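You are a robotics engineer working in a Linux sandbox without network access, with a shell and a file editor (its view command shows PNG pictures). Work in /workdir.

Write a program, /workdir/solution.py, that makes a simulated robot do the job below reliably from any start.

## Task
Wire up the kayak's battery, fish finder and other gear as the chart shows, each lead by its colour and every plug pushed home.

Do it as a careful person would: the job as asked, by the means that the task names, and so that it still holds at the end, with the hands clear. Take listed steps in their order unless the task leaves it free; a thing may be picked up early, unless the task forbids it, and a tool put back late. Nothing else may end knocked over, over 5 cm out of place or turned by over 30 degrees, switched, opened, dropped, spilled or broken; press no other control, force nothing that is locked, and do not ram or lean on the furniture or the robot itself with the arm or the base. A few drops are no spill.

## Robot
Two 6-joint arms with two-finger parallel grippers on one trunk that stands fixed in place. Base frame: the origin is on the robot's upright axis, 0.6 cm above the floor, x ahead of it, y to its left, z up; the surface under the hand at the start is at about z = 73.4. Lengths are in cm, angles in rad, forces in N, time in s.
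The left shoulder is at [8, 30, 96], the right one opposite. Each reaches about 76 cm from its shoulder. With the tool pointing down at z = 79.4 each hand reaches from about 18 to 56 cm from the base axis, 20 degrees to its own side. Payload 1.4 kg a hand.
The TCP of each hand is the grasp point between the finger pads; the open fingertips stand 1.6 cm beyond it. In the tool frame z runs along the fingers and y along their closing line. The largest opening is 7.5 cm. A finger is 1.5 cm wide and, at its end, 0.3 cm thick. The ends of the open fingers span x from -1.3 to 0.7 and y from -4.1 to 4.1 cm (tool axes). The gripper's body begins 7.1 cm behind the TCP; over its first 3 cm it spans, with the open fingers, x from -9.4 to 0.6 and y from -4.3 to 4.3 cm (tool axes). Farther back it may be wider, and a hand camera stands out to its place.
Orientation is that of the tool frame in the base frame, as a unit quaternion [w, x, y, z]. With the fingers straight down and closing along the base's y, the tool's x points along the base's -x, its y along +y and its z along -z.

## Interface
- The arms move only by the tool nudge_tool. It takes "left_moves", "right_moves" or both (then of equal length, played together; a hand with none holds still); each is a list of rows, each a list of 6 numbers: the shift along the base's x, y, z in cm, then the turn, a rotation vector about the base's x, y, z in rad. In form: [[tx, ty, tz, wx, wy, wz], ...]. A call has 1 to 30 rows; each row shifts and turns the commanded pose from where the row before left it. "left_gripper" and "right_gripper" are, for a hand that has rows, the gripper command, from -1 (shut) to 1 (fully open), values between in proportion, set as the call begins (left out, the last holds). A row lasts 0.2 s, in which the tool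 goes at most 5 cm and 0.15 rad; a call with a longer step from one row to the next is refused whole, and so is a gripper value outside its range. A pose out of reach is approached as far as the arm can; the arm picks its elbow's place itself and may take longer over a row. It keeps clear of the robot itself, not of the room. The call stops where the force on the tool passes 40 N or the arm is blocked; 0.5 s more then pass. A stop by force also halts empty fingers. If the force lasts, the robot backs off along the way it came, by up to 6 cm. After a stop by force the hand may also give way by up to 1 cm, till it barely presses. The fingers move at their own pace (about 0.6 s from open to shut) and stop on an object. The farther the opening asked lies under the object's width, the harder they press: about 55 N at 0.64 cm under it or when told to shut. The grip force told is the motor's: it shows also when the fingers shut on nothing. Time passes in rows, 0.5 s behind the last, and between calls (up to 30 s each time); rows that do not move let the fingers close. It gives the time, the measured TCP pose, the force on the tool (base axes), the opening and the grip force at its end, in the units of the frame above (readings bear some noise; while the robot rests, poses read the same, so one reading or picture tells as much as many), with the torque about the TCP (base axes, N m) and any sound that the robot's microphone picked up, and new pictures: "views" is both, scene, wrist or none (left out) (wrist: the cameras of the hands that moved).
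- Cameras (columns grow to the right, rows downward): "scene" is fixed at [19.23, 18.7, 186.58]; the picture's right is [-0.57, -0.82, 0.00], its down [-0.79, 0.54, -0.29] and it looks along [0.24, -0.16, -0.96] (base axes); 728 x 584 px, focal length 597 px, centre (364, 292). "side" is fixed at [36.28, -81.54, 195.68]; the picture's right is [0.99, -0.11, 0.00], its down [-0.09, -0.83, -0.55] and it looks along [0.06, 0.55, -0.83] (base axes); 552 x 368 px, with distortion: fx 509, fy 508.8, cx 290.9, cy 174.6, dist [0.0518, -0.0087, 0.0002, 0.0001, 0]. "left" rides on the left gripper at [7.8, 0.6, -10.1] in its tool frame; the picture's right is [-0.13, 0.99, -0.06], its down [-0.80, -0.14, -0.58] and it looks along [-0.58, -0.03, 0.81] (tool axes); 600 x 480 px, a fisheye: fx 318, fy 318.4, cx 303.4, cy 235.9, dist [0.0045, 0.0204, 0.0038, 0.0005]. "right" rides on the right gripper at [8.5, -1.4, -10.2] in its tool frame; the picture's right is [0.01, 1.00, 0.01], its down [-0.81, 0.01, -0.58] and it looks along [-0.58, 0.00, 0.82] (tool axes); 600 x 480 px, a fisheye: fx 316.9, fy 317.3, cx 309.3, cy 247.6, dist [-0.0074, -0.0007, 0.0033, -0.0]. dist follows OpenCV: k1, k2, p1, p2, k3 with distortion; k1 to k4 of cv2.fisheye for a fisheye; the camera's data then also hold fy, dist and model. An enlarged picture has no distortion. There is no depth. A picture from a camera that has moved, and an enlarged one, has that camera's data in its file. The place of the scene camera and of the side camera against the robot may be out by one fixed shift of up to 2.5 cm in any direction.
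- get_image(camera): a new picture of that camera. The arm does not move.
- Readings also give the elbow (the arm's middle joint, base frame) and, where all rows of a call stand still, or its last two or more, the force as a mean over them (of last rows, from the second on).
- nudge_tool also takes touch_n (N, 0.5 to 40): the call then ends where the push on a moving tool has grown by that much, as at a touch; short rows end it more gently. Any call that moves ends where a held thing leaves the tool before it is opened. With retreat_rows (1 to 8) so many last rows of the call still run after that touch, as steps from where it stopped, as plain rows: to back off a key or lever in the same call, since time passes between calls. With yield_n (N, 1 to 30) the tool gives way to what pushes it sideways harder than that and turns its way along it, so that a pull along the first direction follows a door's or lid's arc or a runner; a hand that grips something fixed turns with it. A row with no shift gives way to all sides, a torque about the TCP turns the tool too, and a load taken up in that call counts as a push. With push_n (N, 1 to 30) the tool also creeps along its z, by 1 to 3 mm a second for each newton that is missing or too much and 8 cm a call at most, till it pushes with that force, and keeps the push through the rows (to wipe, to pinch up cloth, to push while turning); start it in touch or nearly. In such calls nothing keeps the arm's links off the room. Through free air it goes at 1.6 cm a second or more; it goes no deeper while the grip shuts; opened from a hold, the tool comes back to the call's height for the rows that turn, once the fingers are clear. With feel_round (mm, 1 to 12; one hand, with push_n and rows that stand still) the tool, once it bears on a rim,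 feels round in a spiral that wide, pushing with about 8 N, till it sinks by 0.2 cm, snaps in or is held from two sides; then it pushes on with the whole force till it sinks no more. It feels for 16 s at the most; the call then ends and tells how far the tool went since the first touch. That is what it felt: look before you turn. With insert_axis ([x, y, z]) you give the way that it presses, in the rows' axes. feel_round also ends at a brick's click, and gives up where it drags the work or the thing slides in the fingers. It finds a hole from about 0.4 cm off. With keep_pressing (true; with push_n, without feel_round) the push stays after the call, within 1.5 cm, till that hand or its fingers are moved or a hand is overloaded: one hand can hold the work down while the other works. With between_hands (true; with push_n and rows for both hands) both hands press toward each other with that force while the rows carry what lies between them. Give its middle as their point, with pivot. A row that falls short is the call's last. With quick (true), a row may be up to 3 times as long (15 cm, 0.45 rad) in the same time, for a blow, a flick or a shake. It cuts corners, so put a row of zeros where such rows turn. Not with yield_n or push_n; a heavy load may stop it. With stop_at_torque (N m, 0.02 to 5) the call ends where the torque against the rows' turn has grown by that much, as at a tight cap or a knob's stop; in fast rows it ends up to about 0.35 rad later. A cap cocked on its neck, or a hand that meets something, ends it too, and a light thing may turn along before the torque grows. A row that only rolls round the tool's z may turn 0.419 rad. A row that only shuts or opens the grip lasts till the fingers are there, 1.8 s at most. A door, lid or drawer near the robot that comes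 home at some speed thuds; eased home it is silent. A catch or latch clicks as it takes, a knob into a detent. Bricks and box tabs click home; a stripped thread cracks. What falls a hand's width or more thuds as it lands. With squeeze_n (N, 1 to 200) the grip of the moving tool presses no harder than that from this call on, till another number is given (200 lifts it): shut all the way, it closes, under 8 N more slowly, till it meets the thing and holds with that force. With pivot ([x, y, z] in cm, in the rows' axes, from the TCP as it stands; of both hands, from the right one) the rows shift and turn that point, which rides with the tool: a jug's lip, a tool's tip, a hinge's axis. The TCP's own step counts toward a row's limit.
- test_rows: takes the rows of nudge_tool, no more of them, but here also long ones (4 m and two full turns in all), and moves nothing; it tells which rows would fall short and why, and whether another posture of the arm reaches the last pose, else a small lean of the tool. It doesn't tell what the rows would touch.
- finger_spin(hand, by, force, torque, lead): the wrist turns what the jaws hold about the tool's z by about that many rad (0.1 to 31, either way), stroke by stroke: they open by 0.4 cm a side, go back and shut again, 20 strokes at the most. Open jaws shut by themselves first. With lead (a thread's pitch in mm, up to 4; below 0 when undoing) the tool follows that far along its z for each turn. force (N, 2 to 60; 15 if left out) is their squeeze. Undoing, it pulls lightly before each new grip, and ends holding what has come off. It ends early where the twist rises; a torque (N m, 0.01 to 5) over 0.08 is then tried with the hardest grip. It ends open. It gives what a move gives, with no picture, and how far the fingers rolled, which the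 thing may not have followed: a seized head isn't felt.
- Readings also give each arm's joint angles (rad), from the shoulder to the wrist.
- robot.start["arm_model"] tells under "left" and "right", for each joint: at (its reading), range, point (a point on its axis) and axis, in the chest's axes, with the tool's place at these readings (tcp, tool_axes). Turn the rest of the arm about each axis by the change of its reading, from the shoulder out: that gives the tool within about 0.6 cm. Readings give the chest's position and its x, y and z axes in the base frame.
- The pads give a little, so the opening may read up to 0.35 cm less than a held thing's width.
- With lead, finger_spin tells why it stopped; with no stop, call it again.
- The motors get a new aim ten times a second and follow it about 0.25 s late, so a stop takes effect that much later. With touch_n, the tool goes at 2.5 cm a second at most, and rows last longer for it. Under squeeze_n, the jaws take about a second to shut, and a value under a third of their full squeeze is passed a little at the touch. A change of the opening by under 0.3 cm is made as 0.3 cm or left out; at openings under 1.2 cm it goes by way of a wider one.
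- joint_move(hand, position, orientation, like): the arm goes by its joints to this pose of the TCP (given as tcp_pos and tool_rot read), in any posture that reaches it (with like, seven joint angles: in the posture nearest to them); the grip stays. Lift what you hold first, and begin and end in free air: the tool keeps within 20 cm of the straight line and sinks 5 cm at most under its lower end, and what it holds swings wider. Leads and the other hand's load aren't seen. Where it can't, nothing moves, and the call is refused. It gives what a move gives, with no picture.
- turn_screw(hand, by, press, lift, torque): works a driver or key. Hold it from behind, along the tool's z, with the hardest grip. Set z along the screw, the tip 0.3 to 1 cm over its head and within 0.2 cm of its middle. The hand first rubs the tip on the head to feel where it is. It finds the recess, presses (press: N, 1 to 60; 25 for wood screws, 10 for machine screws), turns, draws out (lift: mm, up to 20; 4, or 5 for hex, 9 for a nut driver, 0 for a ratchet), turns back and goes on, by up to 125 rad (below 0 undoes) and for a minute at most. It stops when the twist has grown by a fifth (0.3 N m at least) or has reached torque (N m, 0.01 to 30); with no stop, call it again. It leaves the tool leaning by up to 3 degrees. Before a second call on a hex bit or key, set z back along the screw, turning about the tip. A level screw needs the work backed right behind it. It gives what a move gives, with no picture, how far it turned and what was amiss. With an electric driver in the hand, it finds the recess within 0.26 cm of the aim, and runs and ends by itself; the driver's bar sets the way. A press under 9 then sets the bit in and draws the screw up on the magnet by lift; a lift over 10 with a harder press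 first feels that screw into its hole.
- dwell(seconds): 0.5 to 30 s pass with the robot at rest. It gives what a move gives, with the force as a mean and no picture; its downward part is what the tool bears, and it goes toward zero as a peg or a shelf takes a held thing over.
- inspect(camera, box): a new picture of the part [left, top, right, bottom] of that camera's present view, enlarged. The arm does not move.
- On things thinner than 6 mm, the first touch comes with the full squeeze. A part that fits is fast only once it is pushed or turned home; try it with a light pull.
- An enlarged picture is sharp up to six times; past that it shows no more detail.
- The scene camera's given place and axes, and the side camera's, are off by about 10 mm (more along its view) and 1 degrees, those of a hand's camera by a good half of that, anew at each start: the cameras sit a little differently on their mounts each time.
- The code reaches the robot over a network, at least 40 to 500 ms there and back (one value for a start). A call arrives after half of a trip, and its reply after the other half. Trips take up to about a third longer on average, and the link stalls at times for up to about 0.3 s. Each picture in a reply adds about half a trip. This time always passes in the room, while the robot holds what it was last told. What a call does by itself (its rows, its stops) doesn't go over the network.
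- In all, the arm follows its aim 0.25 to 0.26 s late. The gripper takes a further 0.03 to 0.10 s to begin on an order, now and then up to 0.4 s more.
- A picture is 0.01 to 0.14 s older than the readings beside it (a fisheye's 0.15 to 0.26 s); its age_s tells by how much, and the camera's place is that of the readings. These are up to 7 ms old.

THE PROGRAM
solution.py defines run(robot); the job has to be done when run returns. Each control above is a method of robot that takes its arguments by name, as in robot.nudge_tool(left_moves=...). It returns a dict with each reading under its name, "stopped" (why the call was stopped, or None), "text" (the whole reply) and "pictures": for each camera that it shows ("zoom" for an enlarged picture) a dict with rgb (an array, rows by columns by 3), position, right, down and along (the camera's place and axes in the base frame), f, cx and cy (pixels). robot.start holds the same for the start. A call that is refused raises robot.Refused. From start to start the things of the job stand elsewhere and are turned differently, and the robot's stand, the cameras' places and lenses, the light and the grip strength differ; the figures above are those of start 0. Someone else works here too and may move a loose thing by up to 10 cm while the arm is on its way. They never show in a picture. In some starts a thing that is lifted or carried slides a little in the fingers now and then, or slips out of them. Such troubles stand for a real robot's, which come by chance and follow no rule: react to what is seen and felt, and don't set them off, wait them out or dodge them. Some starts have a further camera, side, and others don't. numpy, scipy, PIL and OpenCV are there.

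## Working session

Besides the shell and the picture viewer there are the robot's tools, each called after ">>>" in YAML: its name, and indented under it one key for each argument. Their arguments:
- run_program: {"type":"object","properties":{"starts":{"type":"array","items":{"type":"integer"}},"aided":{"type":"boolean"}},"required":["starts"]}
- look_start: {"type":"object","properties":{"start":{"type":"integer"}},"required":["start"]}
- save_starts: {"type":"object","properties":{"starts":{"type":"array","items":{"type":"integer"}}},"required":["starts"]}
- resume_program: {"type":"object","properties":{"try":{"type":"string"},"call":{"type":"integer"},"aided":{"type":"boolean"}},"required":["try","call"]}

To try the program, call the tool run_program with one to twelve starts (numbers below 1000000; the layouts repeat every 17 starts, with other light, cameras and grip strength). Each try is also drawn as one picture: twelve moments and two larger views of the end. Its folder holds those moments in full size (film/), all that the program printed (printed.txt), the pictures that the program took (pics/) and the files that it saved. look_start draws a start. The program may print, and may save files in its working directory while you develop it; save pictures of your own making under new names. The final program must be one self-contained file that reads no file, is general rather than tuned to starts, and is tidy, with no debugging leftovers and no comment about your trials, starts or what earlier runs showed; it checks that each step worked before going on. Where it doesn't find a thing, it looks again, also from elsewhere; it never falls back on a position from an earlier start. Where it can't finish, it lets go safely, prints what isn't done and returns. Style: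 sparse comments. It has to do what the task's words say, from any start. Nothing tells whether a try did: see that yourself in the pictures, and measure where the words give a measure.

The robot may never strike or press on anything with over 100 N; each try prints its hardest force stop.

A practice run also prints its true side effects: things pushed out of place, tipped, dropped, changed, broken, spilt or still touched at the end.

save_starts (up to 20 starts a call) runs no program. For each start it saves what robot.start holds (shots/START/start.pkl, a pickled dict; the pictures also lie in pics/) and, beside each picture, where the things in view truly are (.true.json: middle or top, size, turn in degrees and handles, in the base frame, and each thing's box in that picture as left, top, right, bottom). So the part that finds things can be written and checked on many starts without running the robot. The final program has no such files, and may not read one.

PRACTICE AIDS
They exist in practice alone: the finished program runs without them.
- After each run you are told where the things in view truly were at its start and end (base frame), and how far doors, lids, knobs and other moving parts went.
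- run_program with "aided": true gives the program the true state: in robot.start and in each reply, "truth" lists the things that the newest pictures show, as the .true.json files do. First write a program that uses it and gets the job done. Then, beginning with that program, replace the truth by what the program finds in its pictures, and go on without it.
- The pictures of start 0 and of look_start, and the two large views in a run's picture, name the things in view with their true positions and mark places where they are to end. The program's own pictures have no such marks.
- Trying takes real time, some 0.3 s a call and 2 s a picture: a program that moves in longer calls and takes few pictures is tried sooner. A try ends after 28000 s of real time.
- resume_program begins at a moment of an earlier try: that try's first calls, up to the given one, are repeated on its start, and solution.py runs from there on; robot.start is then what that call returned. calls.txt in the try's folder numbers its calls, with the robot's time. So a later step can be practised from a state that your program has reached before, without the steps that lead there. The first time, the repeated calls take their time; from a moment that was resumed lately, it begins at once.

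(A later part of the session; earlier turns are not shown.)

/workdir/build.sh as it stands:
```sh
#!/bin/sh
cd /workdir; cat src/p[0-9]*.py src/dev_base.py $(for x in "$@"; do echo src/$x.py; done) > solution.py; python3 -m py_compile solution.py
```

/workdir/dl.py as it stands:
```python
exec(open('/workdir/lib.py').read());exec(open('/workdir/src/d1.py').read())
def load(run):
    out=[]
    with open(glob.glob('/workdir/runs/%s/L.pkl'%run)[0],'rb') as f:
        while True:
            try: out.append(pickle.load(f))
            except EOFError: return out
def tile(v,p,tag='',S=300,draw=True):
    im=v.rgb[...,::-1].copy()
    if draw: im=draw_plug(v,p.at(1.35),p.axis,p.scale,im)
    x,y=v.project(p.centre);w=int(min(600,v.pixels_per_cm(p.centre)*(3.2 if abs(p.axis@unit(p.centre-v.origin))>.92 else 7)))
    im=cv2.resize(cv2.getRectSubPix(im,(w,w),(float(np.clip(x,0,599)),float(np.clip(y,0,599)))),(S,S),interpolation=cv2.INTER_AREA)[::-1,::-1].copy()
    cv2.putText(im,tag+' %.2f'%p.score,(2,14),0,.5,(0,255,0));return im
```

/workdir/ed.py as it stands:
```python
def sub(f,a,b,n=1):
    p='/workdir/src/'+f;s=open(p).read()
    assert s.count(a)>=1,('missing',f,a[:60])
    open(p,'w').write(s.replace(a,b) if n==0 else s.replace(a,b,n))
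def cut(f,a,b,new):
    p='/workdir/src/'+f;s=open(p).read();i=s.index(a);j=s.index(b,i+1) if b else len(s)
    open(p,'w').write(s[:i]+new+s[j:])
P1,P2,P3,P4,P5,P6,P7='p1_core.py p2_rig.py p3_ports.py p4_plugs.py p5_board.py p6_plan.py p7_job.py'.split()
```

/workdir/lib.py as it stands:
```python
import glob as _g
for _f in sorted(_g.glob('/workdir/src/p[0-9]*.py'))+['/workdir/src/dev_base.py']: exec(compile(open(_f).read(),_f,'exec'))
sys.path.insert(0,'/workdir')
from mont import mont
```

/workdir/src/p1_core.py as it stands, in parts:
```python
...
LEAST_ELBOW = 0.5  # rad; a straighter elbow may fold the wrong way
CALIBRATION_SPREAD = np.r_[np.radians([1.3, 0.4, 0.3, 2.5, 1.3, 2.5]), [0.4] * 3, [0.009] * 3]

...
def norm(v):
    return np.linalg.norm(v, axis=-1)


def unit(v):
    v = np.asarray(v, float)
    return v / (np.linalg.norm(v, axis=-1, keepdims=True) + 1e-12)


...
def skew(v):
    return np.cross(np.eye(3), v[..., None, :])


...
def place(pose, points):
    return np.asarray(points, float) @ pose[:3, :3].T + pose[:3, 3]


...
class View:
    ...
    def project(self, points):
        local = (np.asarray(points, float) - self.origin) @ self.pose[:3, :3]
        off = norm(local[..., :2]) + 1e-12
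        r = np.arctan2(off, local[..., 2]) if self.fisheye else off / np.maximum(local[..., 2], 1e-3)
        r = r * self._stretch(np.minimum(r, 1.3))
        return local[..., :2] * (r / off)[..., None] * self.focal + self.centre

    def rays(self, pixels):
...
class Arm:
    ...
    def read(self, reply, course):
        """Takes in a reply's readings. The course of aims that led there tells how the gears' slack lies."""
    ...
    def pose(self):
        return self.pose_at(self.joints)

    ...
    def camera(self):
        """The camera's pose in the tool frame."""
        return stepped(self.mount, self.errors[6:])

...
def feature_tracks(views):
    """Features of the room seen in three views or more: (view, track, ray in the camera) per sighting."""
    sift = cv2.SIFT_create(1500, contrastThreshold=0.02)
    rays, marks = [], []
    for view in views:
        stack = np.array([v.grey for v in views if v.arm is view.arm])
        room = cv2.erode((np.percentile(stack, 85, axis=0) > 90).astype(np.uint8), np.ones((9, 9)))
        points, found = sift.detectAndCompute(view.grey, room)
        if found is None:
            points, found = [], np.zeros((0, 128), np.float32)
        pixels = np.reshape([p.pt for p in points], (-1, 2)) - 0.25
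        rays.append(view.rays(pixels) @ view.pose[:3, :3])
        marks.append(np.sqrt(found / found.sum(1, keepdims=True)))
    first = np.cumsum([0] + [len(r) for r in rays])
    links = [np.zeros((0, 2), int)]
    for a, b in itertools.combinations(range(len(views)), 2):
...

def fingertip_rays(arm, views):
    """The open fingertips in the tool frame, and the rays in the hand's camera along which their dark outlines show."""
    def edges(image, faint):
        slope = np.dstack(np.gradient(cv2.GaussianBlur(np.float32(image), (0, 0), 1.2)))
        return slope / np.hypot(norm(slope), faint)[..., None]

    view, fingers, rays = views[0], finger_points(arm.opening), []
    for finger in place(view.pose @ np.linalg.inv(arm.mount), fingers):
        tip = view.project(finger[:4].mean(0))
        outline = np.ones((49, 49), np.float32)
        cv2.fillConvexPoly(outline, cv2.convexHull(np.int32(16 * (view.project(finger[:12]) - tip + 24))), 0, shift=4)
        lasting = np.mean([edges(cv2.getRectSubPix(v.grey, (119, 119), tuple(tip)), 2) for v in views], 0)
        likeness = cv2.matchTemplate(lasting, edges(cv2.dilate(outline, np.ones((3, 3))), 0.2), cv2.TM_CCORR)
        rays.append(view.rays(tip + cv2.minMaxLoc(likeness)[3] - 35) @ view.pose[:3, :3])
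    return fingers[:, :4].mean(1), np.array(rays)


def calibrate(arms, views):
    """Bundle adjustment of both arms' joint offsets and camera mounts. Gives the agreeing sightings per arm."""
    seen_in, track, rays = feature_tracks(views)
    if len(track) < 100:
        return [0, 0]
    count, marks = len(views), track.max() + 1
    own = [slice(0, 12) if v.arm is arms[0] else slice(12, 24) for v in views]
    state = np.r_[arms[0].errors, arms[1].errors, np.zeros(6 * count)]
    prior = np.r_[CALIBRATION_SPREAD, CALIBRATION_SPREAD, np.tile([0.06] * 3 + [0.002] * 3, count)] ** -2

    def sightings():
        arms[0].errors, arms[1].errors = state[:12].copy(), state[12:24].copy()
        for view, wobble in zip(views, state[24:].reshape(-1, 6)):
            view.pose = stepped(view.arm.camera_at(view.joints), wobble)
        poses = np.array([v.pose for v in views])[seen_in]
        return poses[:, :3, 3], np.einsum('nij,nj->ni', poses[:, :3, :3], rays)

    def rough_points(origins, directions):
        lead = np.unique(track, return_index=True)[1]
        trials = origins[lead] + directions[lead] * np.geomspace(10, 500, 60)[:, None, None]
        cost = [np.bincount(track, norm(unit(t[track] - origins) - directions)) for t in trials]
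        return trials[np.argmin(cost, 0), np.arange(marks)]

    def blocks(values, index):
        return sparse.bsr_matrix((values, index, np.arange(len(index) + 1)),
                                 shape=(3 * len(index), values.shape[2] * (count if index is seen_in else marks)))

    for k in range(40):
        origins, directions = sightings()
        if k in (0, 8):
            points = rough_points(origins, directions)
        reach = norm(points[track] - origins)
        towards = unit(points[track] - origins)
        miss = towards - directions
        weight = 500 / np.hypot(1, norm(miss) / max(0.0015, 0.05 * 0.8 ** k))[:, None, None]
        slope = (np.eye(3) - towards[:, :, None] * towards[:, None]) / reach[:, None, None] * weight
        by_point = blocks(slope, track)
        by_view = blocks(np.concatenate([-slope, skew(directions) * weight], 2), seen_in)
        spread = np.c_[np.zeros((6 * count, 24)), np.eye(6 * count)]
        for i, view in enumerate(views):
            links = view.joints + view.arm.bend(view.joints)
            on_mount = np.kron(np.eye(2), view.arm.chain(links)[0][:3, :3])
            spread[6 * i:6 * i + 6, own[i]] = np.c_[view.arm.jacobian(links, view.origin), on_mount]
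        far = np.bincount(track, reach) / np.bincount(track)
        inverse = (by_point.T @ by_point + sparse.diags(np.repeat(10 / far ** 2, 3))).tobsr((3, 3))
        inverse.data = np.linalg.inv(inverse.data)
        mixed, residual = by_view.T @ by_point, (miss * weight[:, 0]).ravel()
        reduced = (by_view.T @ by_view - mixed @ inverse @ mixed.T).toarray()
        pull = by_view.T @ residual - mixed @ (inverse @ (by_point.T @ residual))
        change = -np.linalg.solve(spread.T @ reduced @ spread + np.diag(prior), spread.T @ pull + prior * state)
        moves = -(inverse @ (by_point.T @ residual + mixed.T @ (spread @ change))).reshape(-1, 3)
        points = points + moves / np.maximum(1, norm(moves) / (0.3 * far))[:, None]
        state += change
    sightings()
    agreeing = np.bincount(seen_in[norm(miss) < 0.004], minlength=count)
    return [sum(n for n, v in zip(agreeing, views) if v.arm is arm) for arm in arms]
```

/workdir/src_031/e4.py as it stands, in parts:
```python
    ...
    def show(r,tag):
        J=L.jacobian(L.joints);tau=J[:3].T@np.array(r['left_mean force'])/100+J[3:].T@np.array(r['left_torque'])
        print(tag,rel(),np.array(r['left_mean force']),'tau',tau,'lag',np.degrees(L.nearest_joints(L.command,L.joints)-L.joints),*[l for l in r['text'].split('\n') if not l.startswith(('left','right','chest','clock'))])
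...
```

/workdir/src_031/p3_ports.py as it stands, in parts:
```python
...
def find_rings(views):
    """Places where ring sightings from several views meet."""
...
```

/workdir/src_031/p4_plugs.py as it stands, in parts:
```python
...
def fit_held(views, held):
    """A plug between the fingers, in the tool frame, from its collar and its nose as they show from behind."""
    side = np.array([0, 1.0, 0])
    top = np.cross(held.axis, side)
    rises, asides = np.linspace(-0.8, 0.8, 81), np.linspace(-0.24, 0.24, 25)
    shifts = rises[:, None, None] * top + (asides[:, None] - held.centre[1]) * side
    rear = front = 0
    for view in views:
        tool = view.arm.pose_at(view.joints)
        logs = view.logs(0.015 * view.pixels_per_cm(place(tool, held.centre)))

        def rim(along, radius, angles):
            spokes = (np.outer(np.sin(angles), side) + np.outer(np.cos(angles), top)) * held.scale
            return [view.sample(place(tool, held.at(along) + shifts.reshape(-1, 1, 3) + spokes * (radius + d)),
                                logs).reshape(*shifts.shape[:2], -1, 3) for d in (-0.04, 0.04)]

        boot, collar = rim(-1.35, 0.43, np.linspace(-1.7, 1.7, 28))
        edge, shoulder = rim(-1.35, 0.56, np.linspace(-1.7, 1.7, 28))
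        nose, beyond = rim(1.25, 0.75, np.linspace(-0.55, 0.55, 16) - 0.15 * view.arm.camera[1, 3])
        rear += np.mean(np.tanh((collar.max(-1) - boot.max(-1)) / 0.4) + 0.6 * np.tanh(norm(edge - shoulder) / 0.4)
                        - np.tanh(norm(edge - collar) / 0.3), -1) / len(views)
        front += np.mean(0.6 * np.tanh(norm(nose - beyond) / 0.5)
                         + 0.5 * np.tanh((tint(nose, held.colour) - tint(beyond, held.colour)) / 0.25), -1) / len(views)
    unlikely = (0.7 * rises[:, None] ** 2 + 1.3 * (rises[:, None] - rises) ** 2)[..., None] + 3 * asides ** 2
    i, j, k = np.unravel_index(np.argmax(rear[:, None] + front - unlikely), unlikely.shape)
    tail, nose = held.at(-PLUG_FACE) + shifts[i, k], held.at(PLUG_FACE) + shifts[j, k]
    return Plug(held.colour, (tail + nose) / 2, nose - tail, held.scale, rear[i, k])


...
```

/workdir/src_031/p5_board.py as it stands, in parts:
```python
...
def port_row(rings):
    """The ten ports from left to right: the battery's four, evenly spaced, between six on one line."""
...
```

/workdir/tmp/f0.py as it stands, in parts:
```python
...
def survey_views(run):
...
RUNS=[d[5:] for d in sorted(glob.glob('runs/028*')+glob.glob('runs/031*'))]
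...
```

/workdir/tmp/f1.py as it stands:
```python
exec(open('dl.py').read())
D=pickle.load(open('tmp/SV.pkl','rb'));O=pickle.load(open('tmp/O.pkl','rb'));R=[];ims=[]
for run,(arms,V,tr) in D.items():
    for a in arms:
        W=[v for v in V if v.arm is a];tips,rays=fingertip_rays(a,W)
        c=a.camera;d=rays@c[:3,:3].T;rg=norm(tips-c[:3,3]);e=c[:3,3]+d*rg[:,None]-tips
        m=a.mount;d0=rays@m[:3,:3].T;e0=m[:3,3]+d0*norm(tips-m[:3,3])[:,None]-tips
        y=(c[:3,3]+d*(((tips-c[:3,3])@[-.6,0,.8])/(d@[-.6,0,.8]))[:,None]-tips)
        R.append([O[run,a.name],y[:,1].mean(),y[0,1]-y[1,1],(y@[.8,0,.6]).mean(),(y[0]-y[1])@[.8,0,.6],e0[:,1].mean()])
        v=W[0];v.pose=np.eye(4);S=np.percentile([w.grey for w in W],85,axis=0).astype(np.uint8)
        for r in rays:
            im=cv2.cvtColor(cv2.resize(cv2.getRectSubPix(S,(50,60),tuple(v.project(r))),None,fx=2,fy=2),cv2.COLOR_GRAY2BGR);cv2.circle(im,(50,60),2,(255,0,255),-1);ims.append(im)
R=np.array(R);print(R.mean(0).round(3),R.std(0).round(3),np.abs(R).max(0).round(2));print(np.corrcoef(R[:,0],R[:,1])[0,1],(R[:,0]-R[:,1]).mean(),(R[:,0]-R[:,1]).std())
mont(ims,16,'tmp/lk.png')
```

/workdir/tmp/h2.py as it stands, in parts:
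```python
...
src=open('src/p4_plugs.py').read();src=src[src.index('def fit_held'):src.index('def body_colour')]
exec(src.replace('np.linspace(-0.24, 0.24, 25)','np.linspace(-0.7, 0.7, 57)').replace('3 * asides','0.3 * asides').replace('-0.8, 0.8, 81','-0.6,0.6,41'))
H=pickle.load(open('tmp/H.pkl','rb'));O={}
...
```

View /workdir/tmp/lk.png

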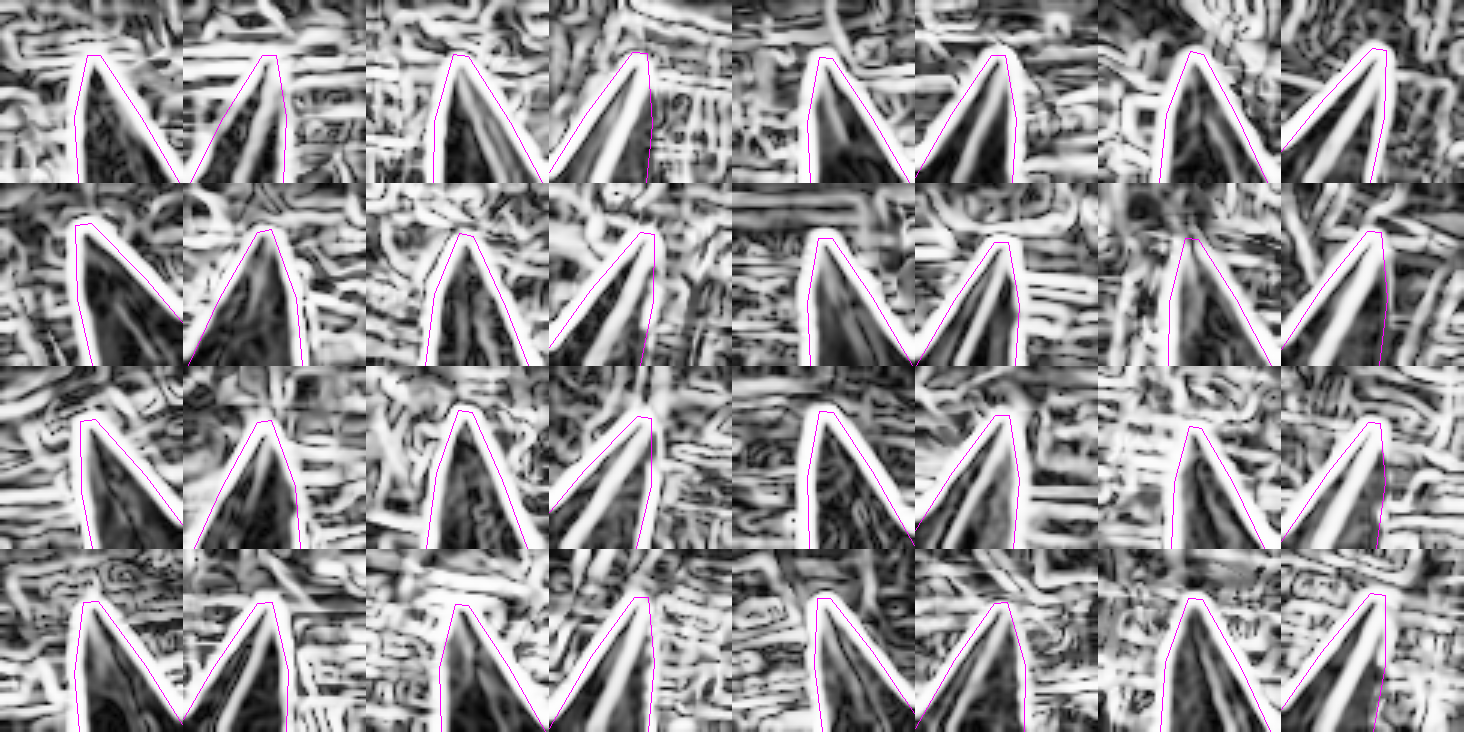

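```bash
cd /workdir && cat > tmp/e.py <<'EOF'
from ed import *
cut(P1,'def fingertip_rays','def calibrate(','''def fingertip_rays(arm, views):
    """The open fingertips in the tool frame, and the rays in the hand's camera along which their dark outlines show."""
    def edges(image, faint):
        slope = np.dstack(np.gradient(cv2.GaussianBlur(np.float32(image), (0, 0), 1.2)))
        return slope / np.hypot(norm(slope), faint)[..., None]

    view = views[0]
    fingers = np.array([[(x, way * (arm.opening / 2 + y), z) for z, thick, *xs in FINGER_END for x in xs for y in (0, thick)]
                        for way in (1, -1)])
    corners = view.project(place(view.pose @ np.linalg.inv(arm.mount), fingers))
    tips, likeness = corners[:, :4].mean(1), []
    for pixels, tip in zip(corners, tips):
        outline = np.ones((147, 147), np.float32)
        cv2.fillConvexPoly(outline, cv2.convexHull(np.int32(3 * (pixels - tip) + 73.5)), 0)
        outline = edges(cv2.resize(outline, (49, 49), interpolation=cv2.INTER_AREA), 0.2)
        brightest = np.sort([cv2.getRectSubPix(v.grey, (129, 129), tuple(tip)) for v in views], 0)[-3:]
        likeness.append(sum(cv2.matchTemplate(edges(image, 2), outline, cv2.TM_CCORR) for image in brightest))
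    shifts = [cv2.minMaxLoc(own + cv2.dilate(other, np.ones((11, 23))))[3] for own, other in (likeness, likeness[::-1])]
    return fingers[:, :4].mean(1), view.rays(tips + shifts - 40) @ view.pose[:3, :3]


''')
sub(P1,"CALIBRATION_SPREAD = ","FINGER_END = [(1.6, 0.22, -0.8, 0.45), (0.3, 0.6, -1.25, 0.25), (-1.2, 1.0, -2.9, 0)]  # z, thickness, x from and to\nCALIBRATION_SPREAD = ")
sub(P1,'''        room = cv2.erode((np.percentile(stack, 85, axis=0) > 90).astype(np.uint8), np.ones((9, 9)))
''','''        hand = np.maximum.accumulate(cv2.dilate(view.fingers, np.ones((41, 41))))
        hand |= np.maximum.accumulate(hand, 1) & np.maximum.accumulate(hand[:, ::-1], 1)[:, ::-1]
        room = cv2.erode(np.uint8(np.percentile(stack, 85, axis=0) > 25 + 65 * hand), np.ones((9, 9)))
''')
sub(P1,'''
    def sightings():
''','''    fingertips = [fingertip_rays(arm, [v for v in views if v.arm is arm]) for arm in arms]

    def fingertip_misses():
        """How far the cameras' rays pass the fingertips, in units of their scatter, and the slopes of that."""
        misses, slopes = np.zeros((2, 2, 3)), np.zeros((2, 2, 3, len(state)))
        for i, (arm, (tips, seen)) in enumerate(zip(arms, fingertips)):
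            seen, reach = seen @ arm.camera[:3, :3].T, tips - arm.camera[:3, 3]
            misses[i] = np.cross(seen, reach)
            slopes[i, ..., 12 * i + 6:12 * i + 12] = np.concatenate([-skew(seen), skew(reach) @ skew(seen)], 2)
        return misses.mean(1).ravel() / 0.04, slopes.mean(1).reshape(6, -1) / 0.04

    def sightings():
''')
sub(P1,'''        change = -np.linalg.solve(spread.T @ reduced @ spread + np.diag(prior), spread.T @ pull + prior * state)
''','''        tip_miss, tip_slope = fingertip_misses()
        change = -np.linalg.solve(spread.T @ reduced @ spread + tip_slope.T @ tip_slope + np.diag(prior),
                                  spread.T @ pull + tip_slope.T @ tip_miss + prior * state)
''')
EOF
python3 - < tmp/e.py; ./build.sh d1; python3 tmp/f1.py; python3 - <<'EOF'
exec(open('/workdir/lib.py').read())
print(skew(np.array([1.,2,3]))@[0,0,1],np.cross([1,2,3],[0,0,1]))
EOF
```

```text
[0.1  0.05 0.15 0.02 0.01 0.01] [0.1  0.16 0.25 0.15 0.1  0.38] [0.49 0.64 1.27 0.49 0.28 1.07]
0.6685739061895427 0.04713534865547379 0.12029920071099046
[ 2. -1.  0.] [ 2 -1  0]
```

View /workdir/tmp/lk.png

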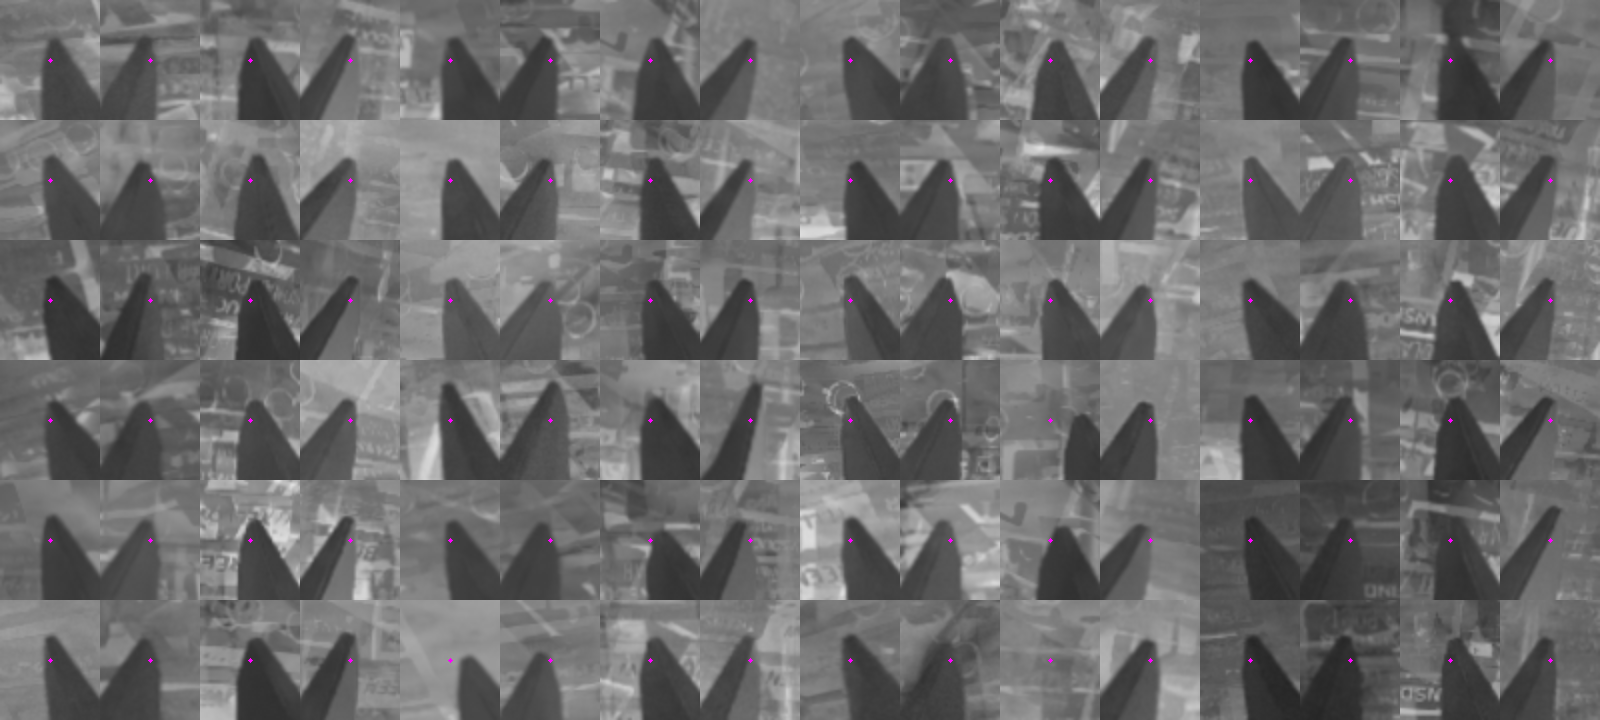

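```bash
cd /workdir && cat > tmp/e.py <<'EOF'
from ed import *
sub(P1,"corners = view.project(place(view.pose @ np.linalg.inv(arm.mount), fingers))","corners = view.project(place(view.pose @ np.linalg.inv(arm.camera), fingers))")
sub(P1,"(129, 129)","(85, 85)")
sub(P1,"shifts - 40","shifts - 18")
sub(P1,"np.ones((11, 23))","np.ones((7, 21))")
sub(P1,'''    fingertips = [fingertip_rays(arm, [v for v in views if v.arm is arm]) for arm in arms]
''','''    fingertips = []
''')
sub(P1,'''            points = rough_points(origins, directions)
''','''            points = rough_points(origins, directions)
        if k == 26:
            fingertips += [fingertip_rays(arm, [v for v in views if v.arm is arm]) for arm in arms]
''')
EOF
python3 - < tmp/e.py; ./build.sh d1; python3 tmp/f1.py
cat > tmp/f4.py <<'EOF'
exec(open('tmp/f0.py').read().split("if __name__")[0])
O=pickle.load(open('tmp/O.pkl','rb'));R=[];_f=fingertip_rays;mid={}
def fingertip_rays(arm,views): mid[arm.name]=arm.camera;return _f(arm,views)
for run in RUNS[int(sys.argv[1])::2]:
    arms,V=survey_views(run);S=pickle.load(open('runs/%s/S27.pkl'%run,'rb'));old=S['arms']
    n=calibrate(arms,V);row=port_row(find_rings(V));out=[]
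    for a,b in zip(arms,old):
        p=place(np.linalg.inv(b.camera),[0,O[run,a.name],.8])
        for c in (mid[a.name],a.camera):
            q=place(c,p)-[0,0,.8];s=unit([0,0,.8]-c[:3,3]);d=q@s;q=q-s*d;out+=[q[1],q@[.8,0,.6],d]
    print(run,n,row is not None,np.round(out,2),flush=True)
EOF
export OMP_NUM_THREADS=1 OPENBLAS_NUM_THREADS=1; (python3 tmp/f4.py 0 > tmp/a.txt & python3 tmp/f4.py 1 > tmp/b.txt; wait); sort tmp/a.txt tmp/b.txt | sed 's/np.int64//g'
```

```text
[0.1  0.08 0.21 0.01 0.   0.04] [0.1  0.11 0.05 0.08 0.06 0.35] [0.49 0.46 0.34 0.2  0.15 0.93]
0.9689675595137341 0.01653113353752528 0.026818373838689992
028_start59 [1002, 725] True [ 0.16 -0.02 -0.01  0.05  0.04  0.01  0.15 -0.01  0.01  0.04  0.1   0.04]
028_start60 [1410, 951] True [ 0.11  0.   -0.02  0.05  0.01 -0.04  0.19  0.01 -0.    0.02 -0.05 -0.  ]
028_start61 [704, 999] True [ 0.04 -0.   -0.    0.03 -0.09 -0.02  0.12  0.    0.01 -0.03 -0.02 -0.  ]
028_start62 [1322, 766] True [ 0.11  0.01 -0.    0.03  0.02 -0.01  0.07  0.    0.02  0.03 -0.03  0.02]
028_start63 [1000, 882] True [-0.05  0.01  0.    0.02  0.04 -0.01  0.06  0.   -0.    0.04 -0.06 -0.01]
028_start64 [1179, 1315] True [ 0.12 -0.01 -0.02  0.04 -0.09 -0.03  0.02 -0.   -0.   -0.01  0.   -0.01]
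028_start65 [909, 1152] True [ 0.05 -0.    0.01  0.05  0.02 -0.    0.26  0.    0.01  0.05 -0.03  0.  ]
028_start66 [491, 973] True [ 0.02  0.02  0.02 -0.   -0.02  0.01  0.15  0.02 -0.    0.01 -0.04 -0.01]
028_start67 [975, 720] True [ 0.04  0.04 -0.02  0.02  0.06 -0.02  0.12 -0.   -0.02  0.01  0.1  -0.  ]
028_start68 [550, 1024] True [-0.05 -0.    0.01  0.02 -0.16 -0.02  0.06 -0.   -0.    0.02  0.03 -0.01]
028_start69 [720, 716] True [-0.01  0.01  0.   -0.    0.05 -0.    0.11 -0.01 -0.01  0.03 -0.09 -0.01]
028_start70 [830, 1046] True [ 0.17  0.02 -0.    0.03  0.02 -0.01  0.01 -0.   -0.02 -0.   -0.05 -0.02]
031_start71 [809, 684] True [ 0.11 -0.   -0.01  0.02  0.01 -0.02  0.13  0.    0.    0.02 -0.09 -0.02]
031_start72 [1016, 889] True [-0.02  0.    0.01  0.07  0.03  0.01  0.33  0.01  0.05  0.1   0.15  0.05]
031_start73 [748, 669] True [ 0.01  0.01  0.02  0.01  0.06  0.03 -0.02 -0.02 -0.03  0.02 -0.03 -0.03]
031_start74 [872, 732] True [ 0.06 -0.01 -0.03  0.07 -0.03 -0.04  0.16  0.02 -0.05  0.04 -0.06 -0.07]
031_start75 [1137, 1199] True [ 0.04 -0.02  0.   -0.   -0.13  0.01  0.05 -0.01  0.   -0.01  0.07  0.  ]
031_start76 [804, 625] True [ 0.03 -0.02 -0.02  0.03 -0.05 -0.03  0.2  -0.    0.    0.01  0.03  0.  ]
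031_start77 [1060, 766] True [ 0.02 -0.   -0.    0.02  0.   -0.01  0.18 -0.01  0.01  0.06 -0.01  0.02]
031_start79 [553, 548] True [ 0.04  0.   -0.08  0.04  0.   -0.07  0.14 -0.02 -0.02  0.06  0.07 -0.01]
031_start81 [973, 890] True [ 0.1  -0.04 -0.01  0.06 -0.06 -0.01  0.08 -0.03 -0.03  0.02 -0.02 -0.03]
031_start83 [778, 1011] True [ 0.06  0.01 -0.    0.04  0.02 -0.    0.12  0.    0.    0.01 -0.03 -0.01]
031_start85 [516, 787] True [-0.05  0.02 -0.01  0.01 -0.17 -0.05  0.1   0.02  0.03 -0.01  0.06  0.02]
031_start87 [640, 797] True [ 0.26 -0.04 -0.11  0.05  0.1  -0.09 -0.06 -0.   -0.   -0.04 -0.04  0.01]
```

```bash
cd /workdir && cat > tmp/e.py <<'EOF'
from ed import *
sub(P4,"np.linspace(-0.24, 0.24, 25)","np.linspace(-0.44, 0.44, 45)")
sub(P4,"+ 3 * asides ** 2","+ 1.5 * asides ** 2")
EOF
python3 - < tmp/e.py; ./build.sh d1; python3 lg.py '031_start7[13-79]' -b | cut -c1-220 | head -70; python3 lg.py '031_start8[135]' -b | cut -c1-220 | head -40
```

```text
== 031_start71
27 R g(49,-47)y-97 l48 r12 sol.SOL h0.06 r44 MISS 22N d0.29 g0.32
408 L y(36,38)y95 l48 tra.SON h0.04 r48 MISS 22N d0.36 g0.28
455 All ten plugs are home. DONE 10 cpu 93.062402384 real 1151.9658200740814
== 031_start73
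63 SH g(44,-1)y107 by rl15r0 >(42,1) t-16 ! the green lead cannot be taken there.
119 L g(47,-17)y-64 ! the green plug cannot be taken as it lies.
190 R b(38,-28)y-68 l45 liv.PUM h-0.08 r46 MISS 22N d0.73 g0.54
291 L w(42,28)y93 ! the white plug cannot be taken as it lies.
414 L r(37,6)y-95 l48 bat.FIN h-0.03 r49 MISS 22N d0.37 g0.31
460 L y(31,47)y72 r5 l48 tra.SON h0.03 r48 MISS 22N d0.41 g0.34
505 L y(37,22)y-78 l48 fis.SON h-0.03 r48 MISS 22N d0.30 g0.31
551 All ten plugs are home. DONE 10 cpu 142.491371466 real 1441.4049260616302
== 031_start74
46 R g(37,-22)y83 l48 bat.SOL h-0.01 r49 MISS 22N d0.36 g0.35
136 SH b(47,-48)y-91 by rl0r20 >(45,-56) t17 ! the fingers do not hold the blue lead as they should.
167 R b(45,-41)y-62 l48 liv.PUM h0.01 r49 MISS 22N d0.23 g0.29
212 SH b(39,-3)y93 by rl15r0 ~(35,-22)>(35,-25) t9 ! the blue lead cannot be taken there.
285 R w(35,-48)y-79 l48 ste.LIG h-0.05 r48 MISS 22N d0.12 g0.17
331 SH w(46,7)y82 by ll0r11rev ~(43,-1)>(41,-0) t9 ! the white lead is not where it was seen.
337 SH w(46,7)y84 by rl35r-20 ~(44,1)>(41,2) t9 ! the fingers do not hold the white lead as they should.
352 SH w(46,7)y80 by ll0r-11 >(41,7) t-6 ! the white lead cannot be taken there.
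470 L y(34,33)y85 l48 tra.SON h-0.07 r49 MISS 22N d0.22 g-0.07 x2 tra.SON h-0.12 r51 s0.88 HOME 22N d0.92 g0.56 x2
539 L y(35,1)y-93 l45 fis.SON h0.29 r36 MISS 21N d0.67 g0.30 x2
573 PRESS MISS 30N d-0.21 g-0.21
590 PRESS MISS 16N d-0.54 g0.00
602 PRESS MISS 9N d1.81 g0.00
612 PRESS MISS 9N d1.82 g0.00
622  # 623 heard: thud [(([ 0.3, 0.2, -0.3]), 2.28), (([ 0.4, -1.3, 0.4]), 2.28)] DOUBT fish finder SONAR False
671 L y(35,7)y-50 l48 fis.SON h0.03 r47 MISS 22N d0.47 g0.33
701 PRESS MISS 30N d0.12 g0.12
734 All ten plugs are home. DONE 10 cpu 158.157604186 real 1822.4301452636719
== 031_start75
27 R g(44,-8)y100 l42 bat.SOL h0.09 r41 MISS 22N d0.48 g0.38
105 R b(50,-1)y97 ! the blue plug cannot be taken as it lies.
111 R b(54,-41)y-90 ! the blue plug cannot be taken as it lies.
211 R w(42,-34)y-88 l45 ste.LIG h0.03 r45 MISS 22N d0.28 g0.28
325 L r(46,11)y-109 r6 l42 r12 bat.FIN h0.09 r41 MISS 22N d0.49 g0.40
370 L r(45,28)y75 l48 fis.POW h0.09 r48 MISS 22N d0.53 g0.35
449 L y(36,43)y121 l45 r12 tra.SON h-0.03 r45 MISS 22N d0.37 g0.21
498 All ten plugs are home. DONE 10 cpu 112.959639094 real 1400.1857318878174
== 031_start76
44 SH g(46,-5)y98 by rl15r-20 >(41,-3) t-6 ! the fingers do not hold the green lead as they should.
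167 R b(37,2)y65 r6 l48 bat.PUM h-0.08 r48 MISS 22N d-0.04 g0.01 x3 bat.PUM h0.18 r44 HOME 16N d0.81 g0.76
257 R w(26,-35)y-66 l48 ste.LIG h-0.03 r48 MISS 22N d0.44 g0.45
349 R r(31,25)y86 l48 fis.POW h0.17 r48 MISS 22N d0.67 g0.26 x3
425 L y(50,43)y46 l48 tra.SON h0.09 r48 MISS 22N d0.71 g0.26 x2
531 All ten plugs are home. DONE 10 cpu 102.513794095 real 1427.358515739441
== 031_start77
76 SH g(31,-26)y-94 by rl15r0rev ~(32,-20)>(34,-22) t8  # 89 force [([-2.9, 0.2, 8.9])]
111 SH g(37,-28)y-81 by rl15r0 ~(36,-21)>(31,-21) t-14 ! the green lead cannot be taken there.
116 SH g(37,-28)y-83 by rl15r0rev ~(36,-19)>(31,-19) t-13 ! the green lead cannot be taken there.
184 R b(30,-30)y-88 l42 liv.PUM h-0. r42 HOME 16N d0.59 g0.56  # 210 force [([-5.9, 0.8, 7.9])]
370 L y(30,35)y105 ! the yellow plug cannot be taken as it lies.
423 L y(29,44)y100 l45 tra.SON h0.07 r45 MISS 22N d0.34 g0.33
470 All ten plugs are home. DONE 10 cpu 119.000628273 real 1265.707669019699
== 031_start79
27 R g(32,-20)y108 l42 bat.SOL h0.11 r42 MISS 22N d0.37 g0.28
58 PRESS MISS 31N d0.13 g0.13
75 PRESS MISS 31N d0.11 g0.11
92 PRESS MISS 31N d0.53 g0.53
187 R b(28,-52)y-90 l45 liv.PUM h0.07 r45 MISS 22N d0.27 g0.27
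355 R r(33,28)y80 l48 fis.POW h0.11 r48 MISS 22N d1.02 g0.72
400 L y(47,43)y86 l48 r-12 tra.SON h0. r49 MISS 22N d0.42 g0.35 x2
497 All ten plugs are home. DONE 10 cpu 87.124214853 real 1305.7012825012207
== 031_start81
107 R g(37,-38)y-103 ! the green plug cannot be taken as it lies.
117 SH g(37,-38)y-109 by rl35r0rev >(34,-37) t11 ! the green lead cannot be taken there.
412 L y(38,27)y95 ! the yellow plug cannot be taken as it lies.
417 L y(40,-6)y-90 ! the yellow plug cannot be taken as it lies.
442 L y(34,-1)y-89 r6 l48 fis.SON h0.06 r48 MISS 22N d0.40 g0.32
519 All ten plugs are home. DONE 10 cpu 142.875601592 real 1411.1352705955505
== 031_start83
199 R w(36,-31)y-96 ! the white plug cannot be taken as it lies.
285 SH w(39,14)y82 by rl35r0 ~(41,-2)>(43,-4) t-8  # 298 force [([-2. , -4.6, 9. ])]
304 SH w(41,13)y83 by rl35r0 ~(42,-7)>(44,-5) t-4 ! the white lead cannot be taken there.
349 R r(30,17)y123 r14 ! the red plug cannot be taken as it lies.
374 R r(30,14)y141 r9 l48 fis.POW h0.03 r38 MISS 22N d0.69 g0.47
478 SH y(37,11)y-107 by ll15r0 ~(38,14)>(34,16) t6 ! the yellow lead cannot be taken there.
485 L y(37,11)y-108 ! the yellow lead is not where it was seen.
508 L y(44,42)y100 l45 tra.SON h0.03 r45 MISS 22N d0.33 g0.32
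569 L y(31,8)y-99 l45 fis.SON h0.07 r44 MISS 22N d0.25 g0.25
620 All ten plugs are home. DONE 10 cpu 155.922388393 real 1743.887685060501
== 031_start85
74 SH g(46,-23)y-52 by rl15r0 ~(44,-20)>(45,-17) t5 ! the green lead cannot be taken there.
80 SH g(46,-23)y-50 by rl15r0rev ~(43,-17)>(44,-15) t4 ! the green lead cannot be taken there.
114 R b(43,-38)y-98 l45 liv.PUM h-0.05 r45 MISS 22N d0.35 g0.29
249 L r(47,17)y-73 ! the red plug cannot be taken as it lies.
318 L r(32,5)y-90 r6 l48 bat.FIN h-0. r47 MISS 22N d0.43 g0.37
365 L y(39,12)y-91 r7 l48 fis.SON h0.51 r40 MISS 22N d0.26 g0.33
441 All ten plugs are home. DONE 10 cpu 102.907948025 real 1166.6367874145508
```

```bash
cd /workdir && cat src/p5*.py
```

```text
# ---------------------------------------------------------------- the gear and the room round it

CHART = {
    'red': (('battery', 'FINDER'), ('fish finder', 'POWER')),
    'white': (('battery', 'LIGHT'), ('stern light', 'LIGHT')),
    'blue': (('battery', 'PUMP'), ('livewell pump', 'PUMP')),
    'green': (('battery', 'SOLAR'), ('solar panel', 'SOLAR')),
    'yellow': (('fish finder', 'SONAR'), ('transducer', 'SONAR')),
}
PORT_HEIGHT, PORT_PITCH = 4.0, 4.71
SPARE_CABLE = 19  # by about this much a lead is longer than the way between its ports

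# Each device, left to right, with its ports and its bulk. A box is given from the middle of the ports:
# half its width, its front and back, its bottom and top over the bench.
DEVICES = {
    'transducer': (['SONAR'], [(2.1, 0, 4.5, 0, 6.6), (3.5, 0, 4.5, 0, 0.6), (1.5, 1.3, 13, 0, 10.5)]),
    'fish finder': (['SONAR', 'POWER'], [(5.8, 0, 6, 0, 6.6), (7.2, 0, 6, 0, 0.6), (6.2, 0.6, 7, 6, 15.5)]),
    'battery': (['FINDER', 'LIGHT', 'PUMP', 'SOLAR'],
                [(10.8, 0, 13, 0, 12), (11.1, -0.35, 13.4, 12, 14), (6, 5, 8, 14, 17.6)]),
    'solar panel': (['SOLAR'],
                    [(2.1, 0, 4.5, 0, 6.6), (3.5, 0, 4.5, 0, 0.6), (4.8, 0, 4, 6.6, 11), (4.8, 2, 10, 11, 19)]),
    'livewell pump': (['PUMP'], [(2.5, 0, 7.5, 0, 11), (3.9, 0, 5, 0, 0.6), (2, 0.6, 4.5, 11, 14.5)]),
    'stern light': (['LIGHT'], [(2.1, 0, 4.5, 0, 6.6), (3.5, 0, 4.5, 0, 0.6), (1.7, 0.5, 4, 6, 28)]),
}


class Port:
    def __init__(self, device, word, centre, inward):
        self.device, self.word, self.centre, self.inward = device, word, centre, inward
        self.colour = None  # of the plug that is in it
        self.home = False
        self.misses = 0
        self.presses = 0  # that its plug is still to get
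        self.doubts = 0  # how often pictures disagreed with what the hands found

    def __str__(self):
        return f'{self.device} {self.word}'


def inward_of(centres):
    along = np.linalg.svd((centres - centres.mean(0)) * [1, 1, 0])[2][0]
    return np.cross(along * np.sign(along[1]), UP)


def across_and_into(ports, points):
    offsets = points - np.mean([port.centre for port in ports], 0)
    x, y, _ = ports[0].inward
    return np.abs(offsets @ [y, -x, 0]), offsets @ [x, y, 0]


def port_row(rings):
    """The ten ports from left to right: the battery's four, evenly spaced, between six on one line."""
    rings = np.reshape(sorted(rings, key=lambda ring: -ring[1]), (-1, 3))
    if len(rings) >= 10:
        rings = rings[np.abs(rings[:, 2] - np.median(rings[:, 2])) < 1]
    for row in map(np.array, itertools.combinations(rings[:16], 10)):
        fixed, steps = row[[0, 1, 2, 7, 8, 9]], np.diff(row[3:7], axis=0)
        if (np.ptp(fixed @ inward_of(fixed)) < 1.2 and norm(steps - steps.mean(0)).max() < 0.6
                and abs(norm(steps).mean() / PORT_PITCH - 1) < 0.2 and norm(np.diff(row, axis=0)).min() > 3):
            return row
    return None


class Board:
    """The devices on the bench."""

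    def __init__(self, row):
        fixed = row[[0, 1, 2, 7, 8, 9]]
        self.middle, self.inward = fixed.mean(0), inward_of(fixed)
        self.scale = norm(row[3] - row[6]) / 3 / PORT_PITCH
        self.level = np.polyfit(row[:, 1], row[:, 2] - PORT_HEIGHT * self.scale, 1)
        names = [(device, word) for device, (words, _) in DEVICES.items() for word in words]
        self.ports = {name: Port(*name, centre, inward_of(row[3:7]) if name[0] == 'battery' else self.inward)
                      for name, centre in zip(names, row)}

    def ports_of(self, device):
        return [port for port in self.ports.values() if port.device == device]

    def ports_for(self, colour):
        return [self.ports[name] for name in CHART[colour]]

    def root(self, colour):
        """Where a lead's cable leaves the plug that is plugged in, if one is."""
        return next((self.seated_plug(port, colour).at(PLUG_TAIL) for port in self.ports_for(colour) if port.colour), None)

    def lead_length(self, colour):
        a, b = self.ports_for(colour)
        return norm(a.centre - b.centre) + SPARE_CABLE

    def turn_due(self, end, port):
        """By how many rad a plug has to be turned to its port so that its lead does not coil."""
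        anchors = [other for other in self.ports_for(end.colour) if other.colour]
        if not anchors:
            return np.arctan2(np.cross(end.plug.axis, port.inward)[2], end.plug.axis @ port.inward)
        ways = np.array([-self.inward, *np.diff(end.cable[::-4], axis=0), end.plug.axis])
        yaws = np.unwrap(np.arctan2(ways[:, 1], ways[:, 0]))
        half_turn = np.pi * np.sign(anchors[0].centre[1] - port.centre[1])
        return half_turn + np.radians(yaw_of(port.inward) - yaw_of(self.inward)) - (yaws[-1] - yaws[0])

    def height(self, points):
        return points[..., 2] - np.polyval(self.level, points[..., 1])

    def at_height(self, point, height):
        return point + UP * (height - self.height(point))

    def front(self, points):
        """How far points lie in front of the fixed devices."""
        return (self.middle - points) @ self.inward

    def beyond(self, points):
        """How far points lie outside the safe part of the bench."""
        last = self.ports['stern light', 'LIGHT'].centre
        return np.maximum(self.front(points) - 19, (points - last) @ np.cross(self.inward, UP) - 12).clip(0)

    def open_bench(self, points):
        """Whether points on the bench lie where no device covers or hides them."""
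        hidden = self.front(points) < -14
        for device, (_, boxes) in DEVICES.items():
            aside, depth = across_and_into(self.ports_of(device), points)
            hidden |= (depth > -0.3) & (aside < boxes[1][0] * self.scale + 0.3 + 0.4 * depth)
        return ~hidden

    def grid(self, height):
        return level_grid(self.at_height(self.middle * [1, 0, 1] - [9, 0, 0], height), (27, 68), 0.125)

    def seated_plug(self, port, colour, gap=0.0):
        return Plug(colour, port.centre - port.inward * (PLUG_FACE * self.scale + gap), port.inward, self.scale)

    def loose_plugs(self, view, colour, grid):
        """The plugs of a colour that a view shows lying on a level grid."""
        seats = [self.seated_plug(port, colour).at(-0.5) for port in self.ports_for(colour) if port.colour]
        return [plug for plug in spot_plugs(view, colour, grid, self.open_bench(grid) & (self.beyond(grid) < 6), self.scale)
                if all(norm(np.cross(seat - view.origin, unit(plug.centre - view.origin))) > 2 for seat in seats)
                and self.clearance(np.linspace(plug.centre, view.origin, 50)).min() > -0.8]

    def clearance(self, points):
        """Each point's distance from the devices and from the plugs in them."""
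        bulks = [(self.ports_of(device), boxes) for device, (_, boxes) in DEVICES.items()]
        bulks += [([port], [(0.75, -4.5, 0, 3.2, 4.8)]) for port in self.ports.values() if port.colour]
        nearest, heights = np.inf, self.height(points)
        for ports, boxes in bulks:
            aside, depth = across_and_into(ports, points)
            for half, front, back, bottom, top in np.array(boxes) * self.scale:
                beyond = np.array([aside - half, np.maximum(front - depth, depth - back),
                                   np.maximum(bottom - heights, heights - top)])
                nearest = np.minimum(nearest, np.sqrt(np.sum(beyond.clip(0) ** 2, 0)) + beyond.max(0).clip(None, 0))
        return nearest

    def follow_battery(self, views):
        """Finds the battery's ports anew if it has been moved, and tells whether it has."""
        ports = self.ports_of('battery')
        centres = np.array([port.centre for port in ports])
        middle, cell = centres.mean(0), 0.2
        grid = level_grid(middle, (18, 22), cell)
        marks = np.max([ring_marks(view, grid, ports[0].inward, RING_RADIUS * self.scale) for view in views], 0)
        shifts = level_grid(np.zeros(3), (13, 13), cell)
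        turns = [turn(UP * angle) for angle in np.linspace(-0.6, 0.6, 61)]
        scores = np.zeros((len(turns),) + shifts.shape[:2])
        for score, turned in zip(scores, turns):
            for centre in middle + (centres - middle) @ turned.T:
                cells = (centre + shifts - grid[0, 0])[..., 1::-1] / cell
                score += cv2.remap(marks, cells.astype(np.float32), None, cv2.INTER_LINEAR) / 4
        if scores.max() < max(0.3, 1.12 * scores[27:34, norm(shifts) < 0.9].max()):
            return False
        k, i, j = np.unravel_index(scores.argmax(), scores.shape)
        for port in ports:
            port.centre, port.inward = middle + shifts[i, j] + turns[k] @ (port.centre - middle), turns[k] @ port.inward
        return True


class End:
    """A lead's loose end: its plug (of score 0 if it is only guessed) and the cable's course from there."""

    def __init__(self, plug, cable):
        self.plug, self.cable, self.colour = plug, cable, plug.colour

    def stretch(self, k):
        return Stretch(self.colour, self.cable[k], self.cable[k - 2] - self.cable[k + 2], self.plug.scale)


class Scene:
    """What views from above show of the leads."""

    def __init__(self, board, views):
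        self.board, self.views = board, views
        self.clutter = Clutter(views, board.grid(0.3))
        self.free = board.open_bench(self.clutter.grid)
        self.clutter.strength['white'] *= self.free

    def loose_ends(self, colour, mistaken):
        board, clutter, grid = self.board, self.clutter, self.board.grid(0.7 * self.board.scale)
        seated = [board.seated_plug(port, colour) for port in board.ports_for(colour) if port.colour]
        plugs = [plug for view in self.views for plug in board.loose_plugs(view, colour, grid) if not mistaken(plug)]
        ends = []
        for plug in sorted(plugs, key=lambda plug: -plug.score):
            if len(ends + seated) < 2 and all(norm(plug.centre - end.plug.centre) > 4.5 for end in ends):
                cable = clutter.trace(colour, plug.at(PLUG_TAIL) - UP * 0.45, -plug.axis)
                if plug.score > 0.65 and len(cable) > (7 if board.beyond(cable[-1]) > 2.5 else 14) or (
                        len(cable) > 14 and len(clutter.trace(colour, plug.at(1), plug.axis)) < 9):
                    ends.append(End(plug, cable))
        if len(ends + seated) == 2:
            return ends
        cable = ends[0].cable if ends else self.cable_from(seated[0]) if seated else clutter.longest(colour, self.free)
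        return ends + [self.far_end(colour, course) for course in (cable, cable[::-1])[:2 - len(ends + seated)]
                       if len(course) > 16]

    def far_end(self, colour, cable):
        """A guess at the end that a cable leads to. What hangs over the bench's edge is thought of as lying level."""
        board = self.board
        over = np.flatnonzero(board.beyond(cable[12:]) > 4.5)
        if len(over) or board.beyond(cable[-1]) > 3:
            cable = cable[:13 + over[0]] if len(over) else cable
            hidden = max(4, board.lead_length(colour) - 3 - TRACE_STEP * len(cable))
            cable = np.r_[cable, cable[-1] + np.outer(np.arange(TRACE_STEP, hidden, TRACE_STEP), unit(cable[-1] - cable[-7]))]
        return End(Plug(colour, cable[-2] + UP * 0.45, cable[-2] - cable[-7], board.scale), cable[-5::-1])

    def cable_from(self, plug):
        level = self.clutter.grid[0, 0, 2]
        return max((self.clutter.trace(plug.colour, view.on_level(view.project(plug.at(along)), level), -plug.axis)
                    for view in self.views for along in (-2.5, -4)), key=len)

    def shows_seated(self, port, colour):
        """Whether a plug is seen in a port; None if no view shows the place."""
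        plug = self.board.seated_plug(port, colour)
        views = [view for view in self.views if view.shows(plug.at(np.linspace(-2, 1.3, 5)), 5).all()
                 and abs(view.origin[1] - plug.centre[1]) < 32]
        scores = [fit_plug([view], plug, UP, [0.3, 0.3, 0.05, 0.03, 0.03], [0.2]).score for view in views]
        return bool(max(scores) > (0.52 if colour == 'white' else 0.29)) if scores else None


# ---------------------------------------------------------------- the room that an arm needs

TRUNK = [((0, -45, 78.5), (16.9, 45, 86)), ((0, -42, 86), (14, 42, 92))]  # opposite corners of its parts
OPENING = 2.3
FINGERTIPS = finger_points(OPENING)[:, :4].reshape(-1, 3)


def hand_points(opening):
    """Points on the outside of the fingers and of the gripper's body, in the tool frame."""
    fingers = finger_points(opening)
    backs = np.linspace(fingers[:, 16], fingers[:, 20], 9)
    body = itertools.product(np.linspace(-9.4, 0.6, 5), np.linspace(-4.3, 4.3, 5), (-7.1, -9))
    motor = [(-4.4 + 3 * np.cos(t), 3 * np.sin(t), z) for t in np.arange(8) * np.pi / 4 for z in (-12, -15, -18, -21)]
    return np.array([*fingers.reshape(-1, 3), *backs.reshape(-1, 3), *body, *motor])


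HAND = hand_points(OPENING)


def arm_clearance(board, arm, joints, held=None):
    """The least room between an arm or what it holds and the gear, the bench or the robot's trunk."""
    pose, pivots, _ = arm.chain(joints + arm.bend(joints))
    wrist = place(pose, [-4.4, 0, -16.6])
    camera = place(pose, np.linspace(arm.camera[:3, 3], [0, 0, -14], 4)[:3])
    parts = [(place(pose, HAND), 0), (camera, 1.3),
             (wrist + np.outer([0, 4, 7], unit(pivots[4] - wrist)), 3.6),
             (np.linspace(pivots[3], pivots[2], 9), 4.8)]
    if held:
        parts.append((held.moved(pose).at(np.array([-1.5, 0, 1.5])), held.radius))
    points = np.concatenate([part for part, _ in parts])
    radii = np.concatenate([np.full(len(part), radius) for part, radius in parts])
    trunk = np.min([np.max(np.maximum(low - points, points - high), 1) for low, high in TRUNK], 0)
    return min(np.min(board.clearance(points) - radii), np.min(trunk - 2.3 * (radii > 0)), board.height(camera[0]) - 1.5)
```

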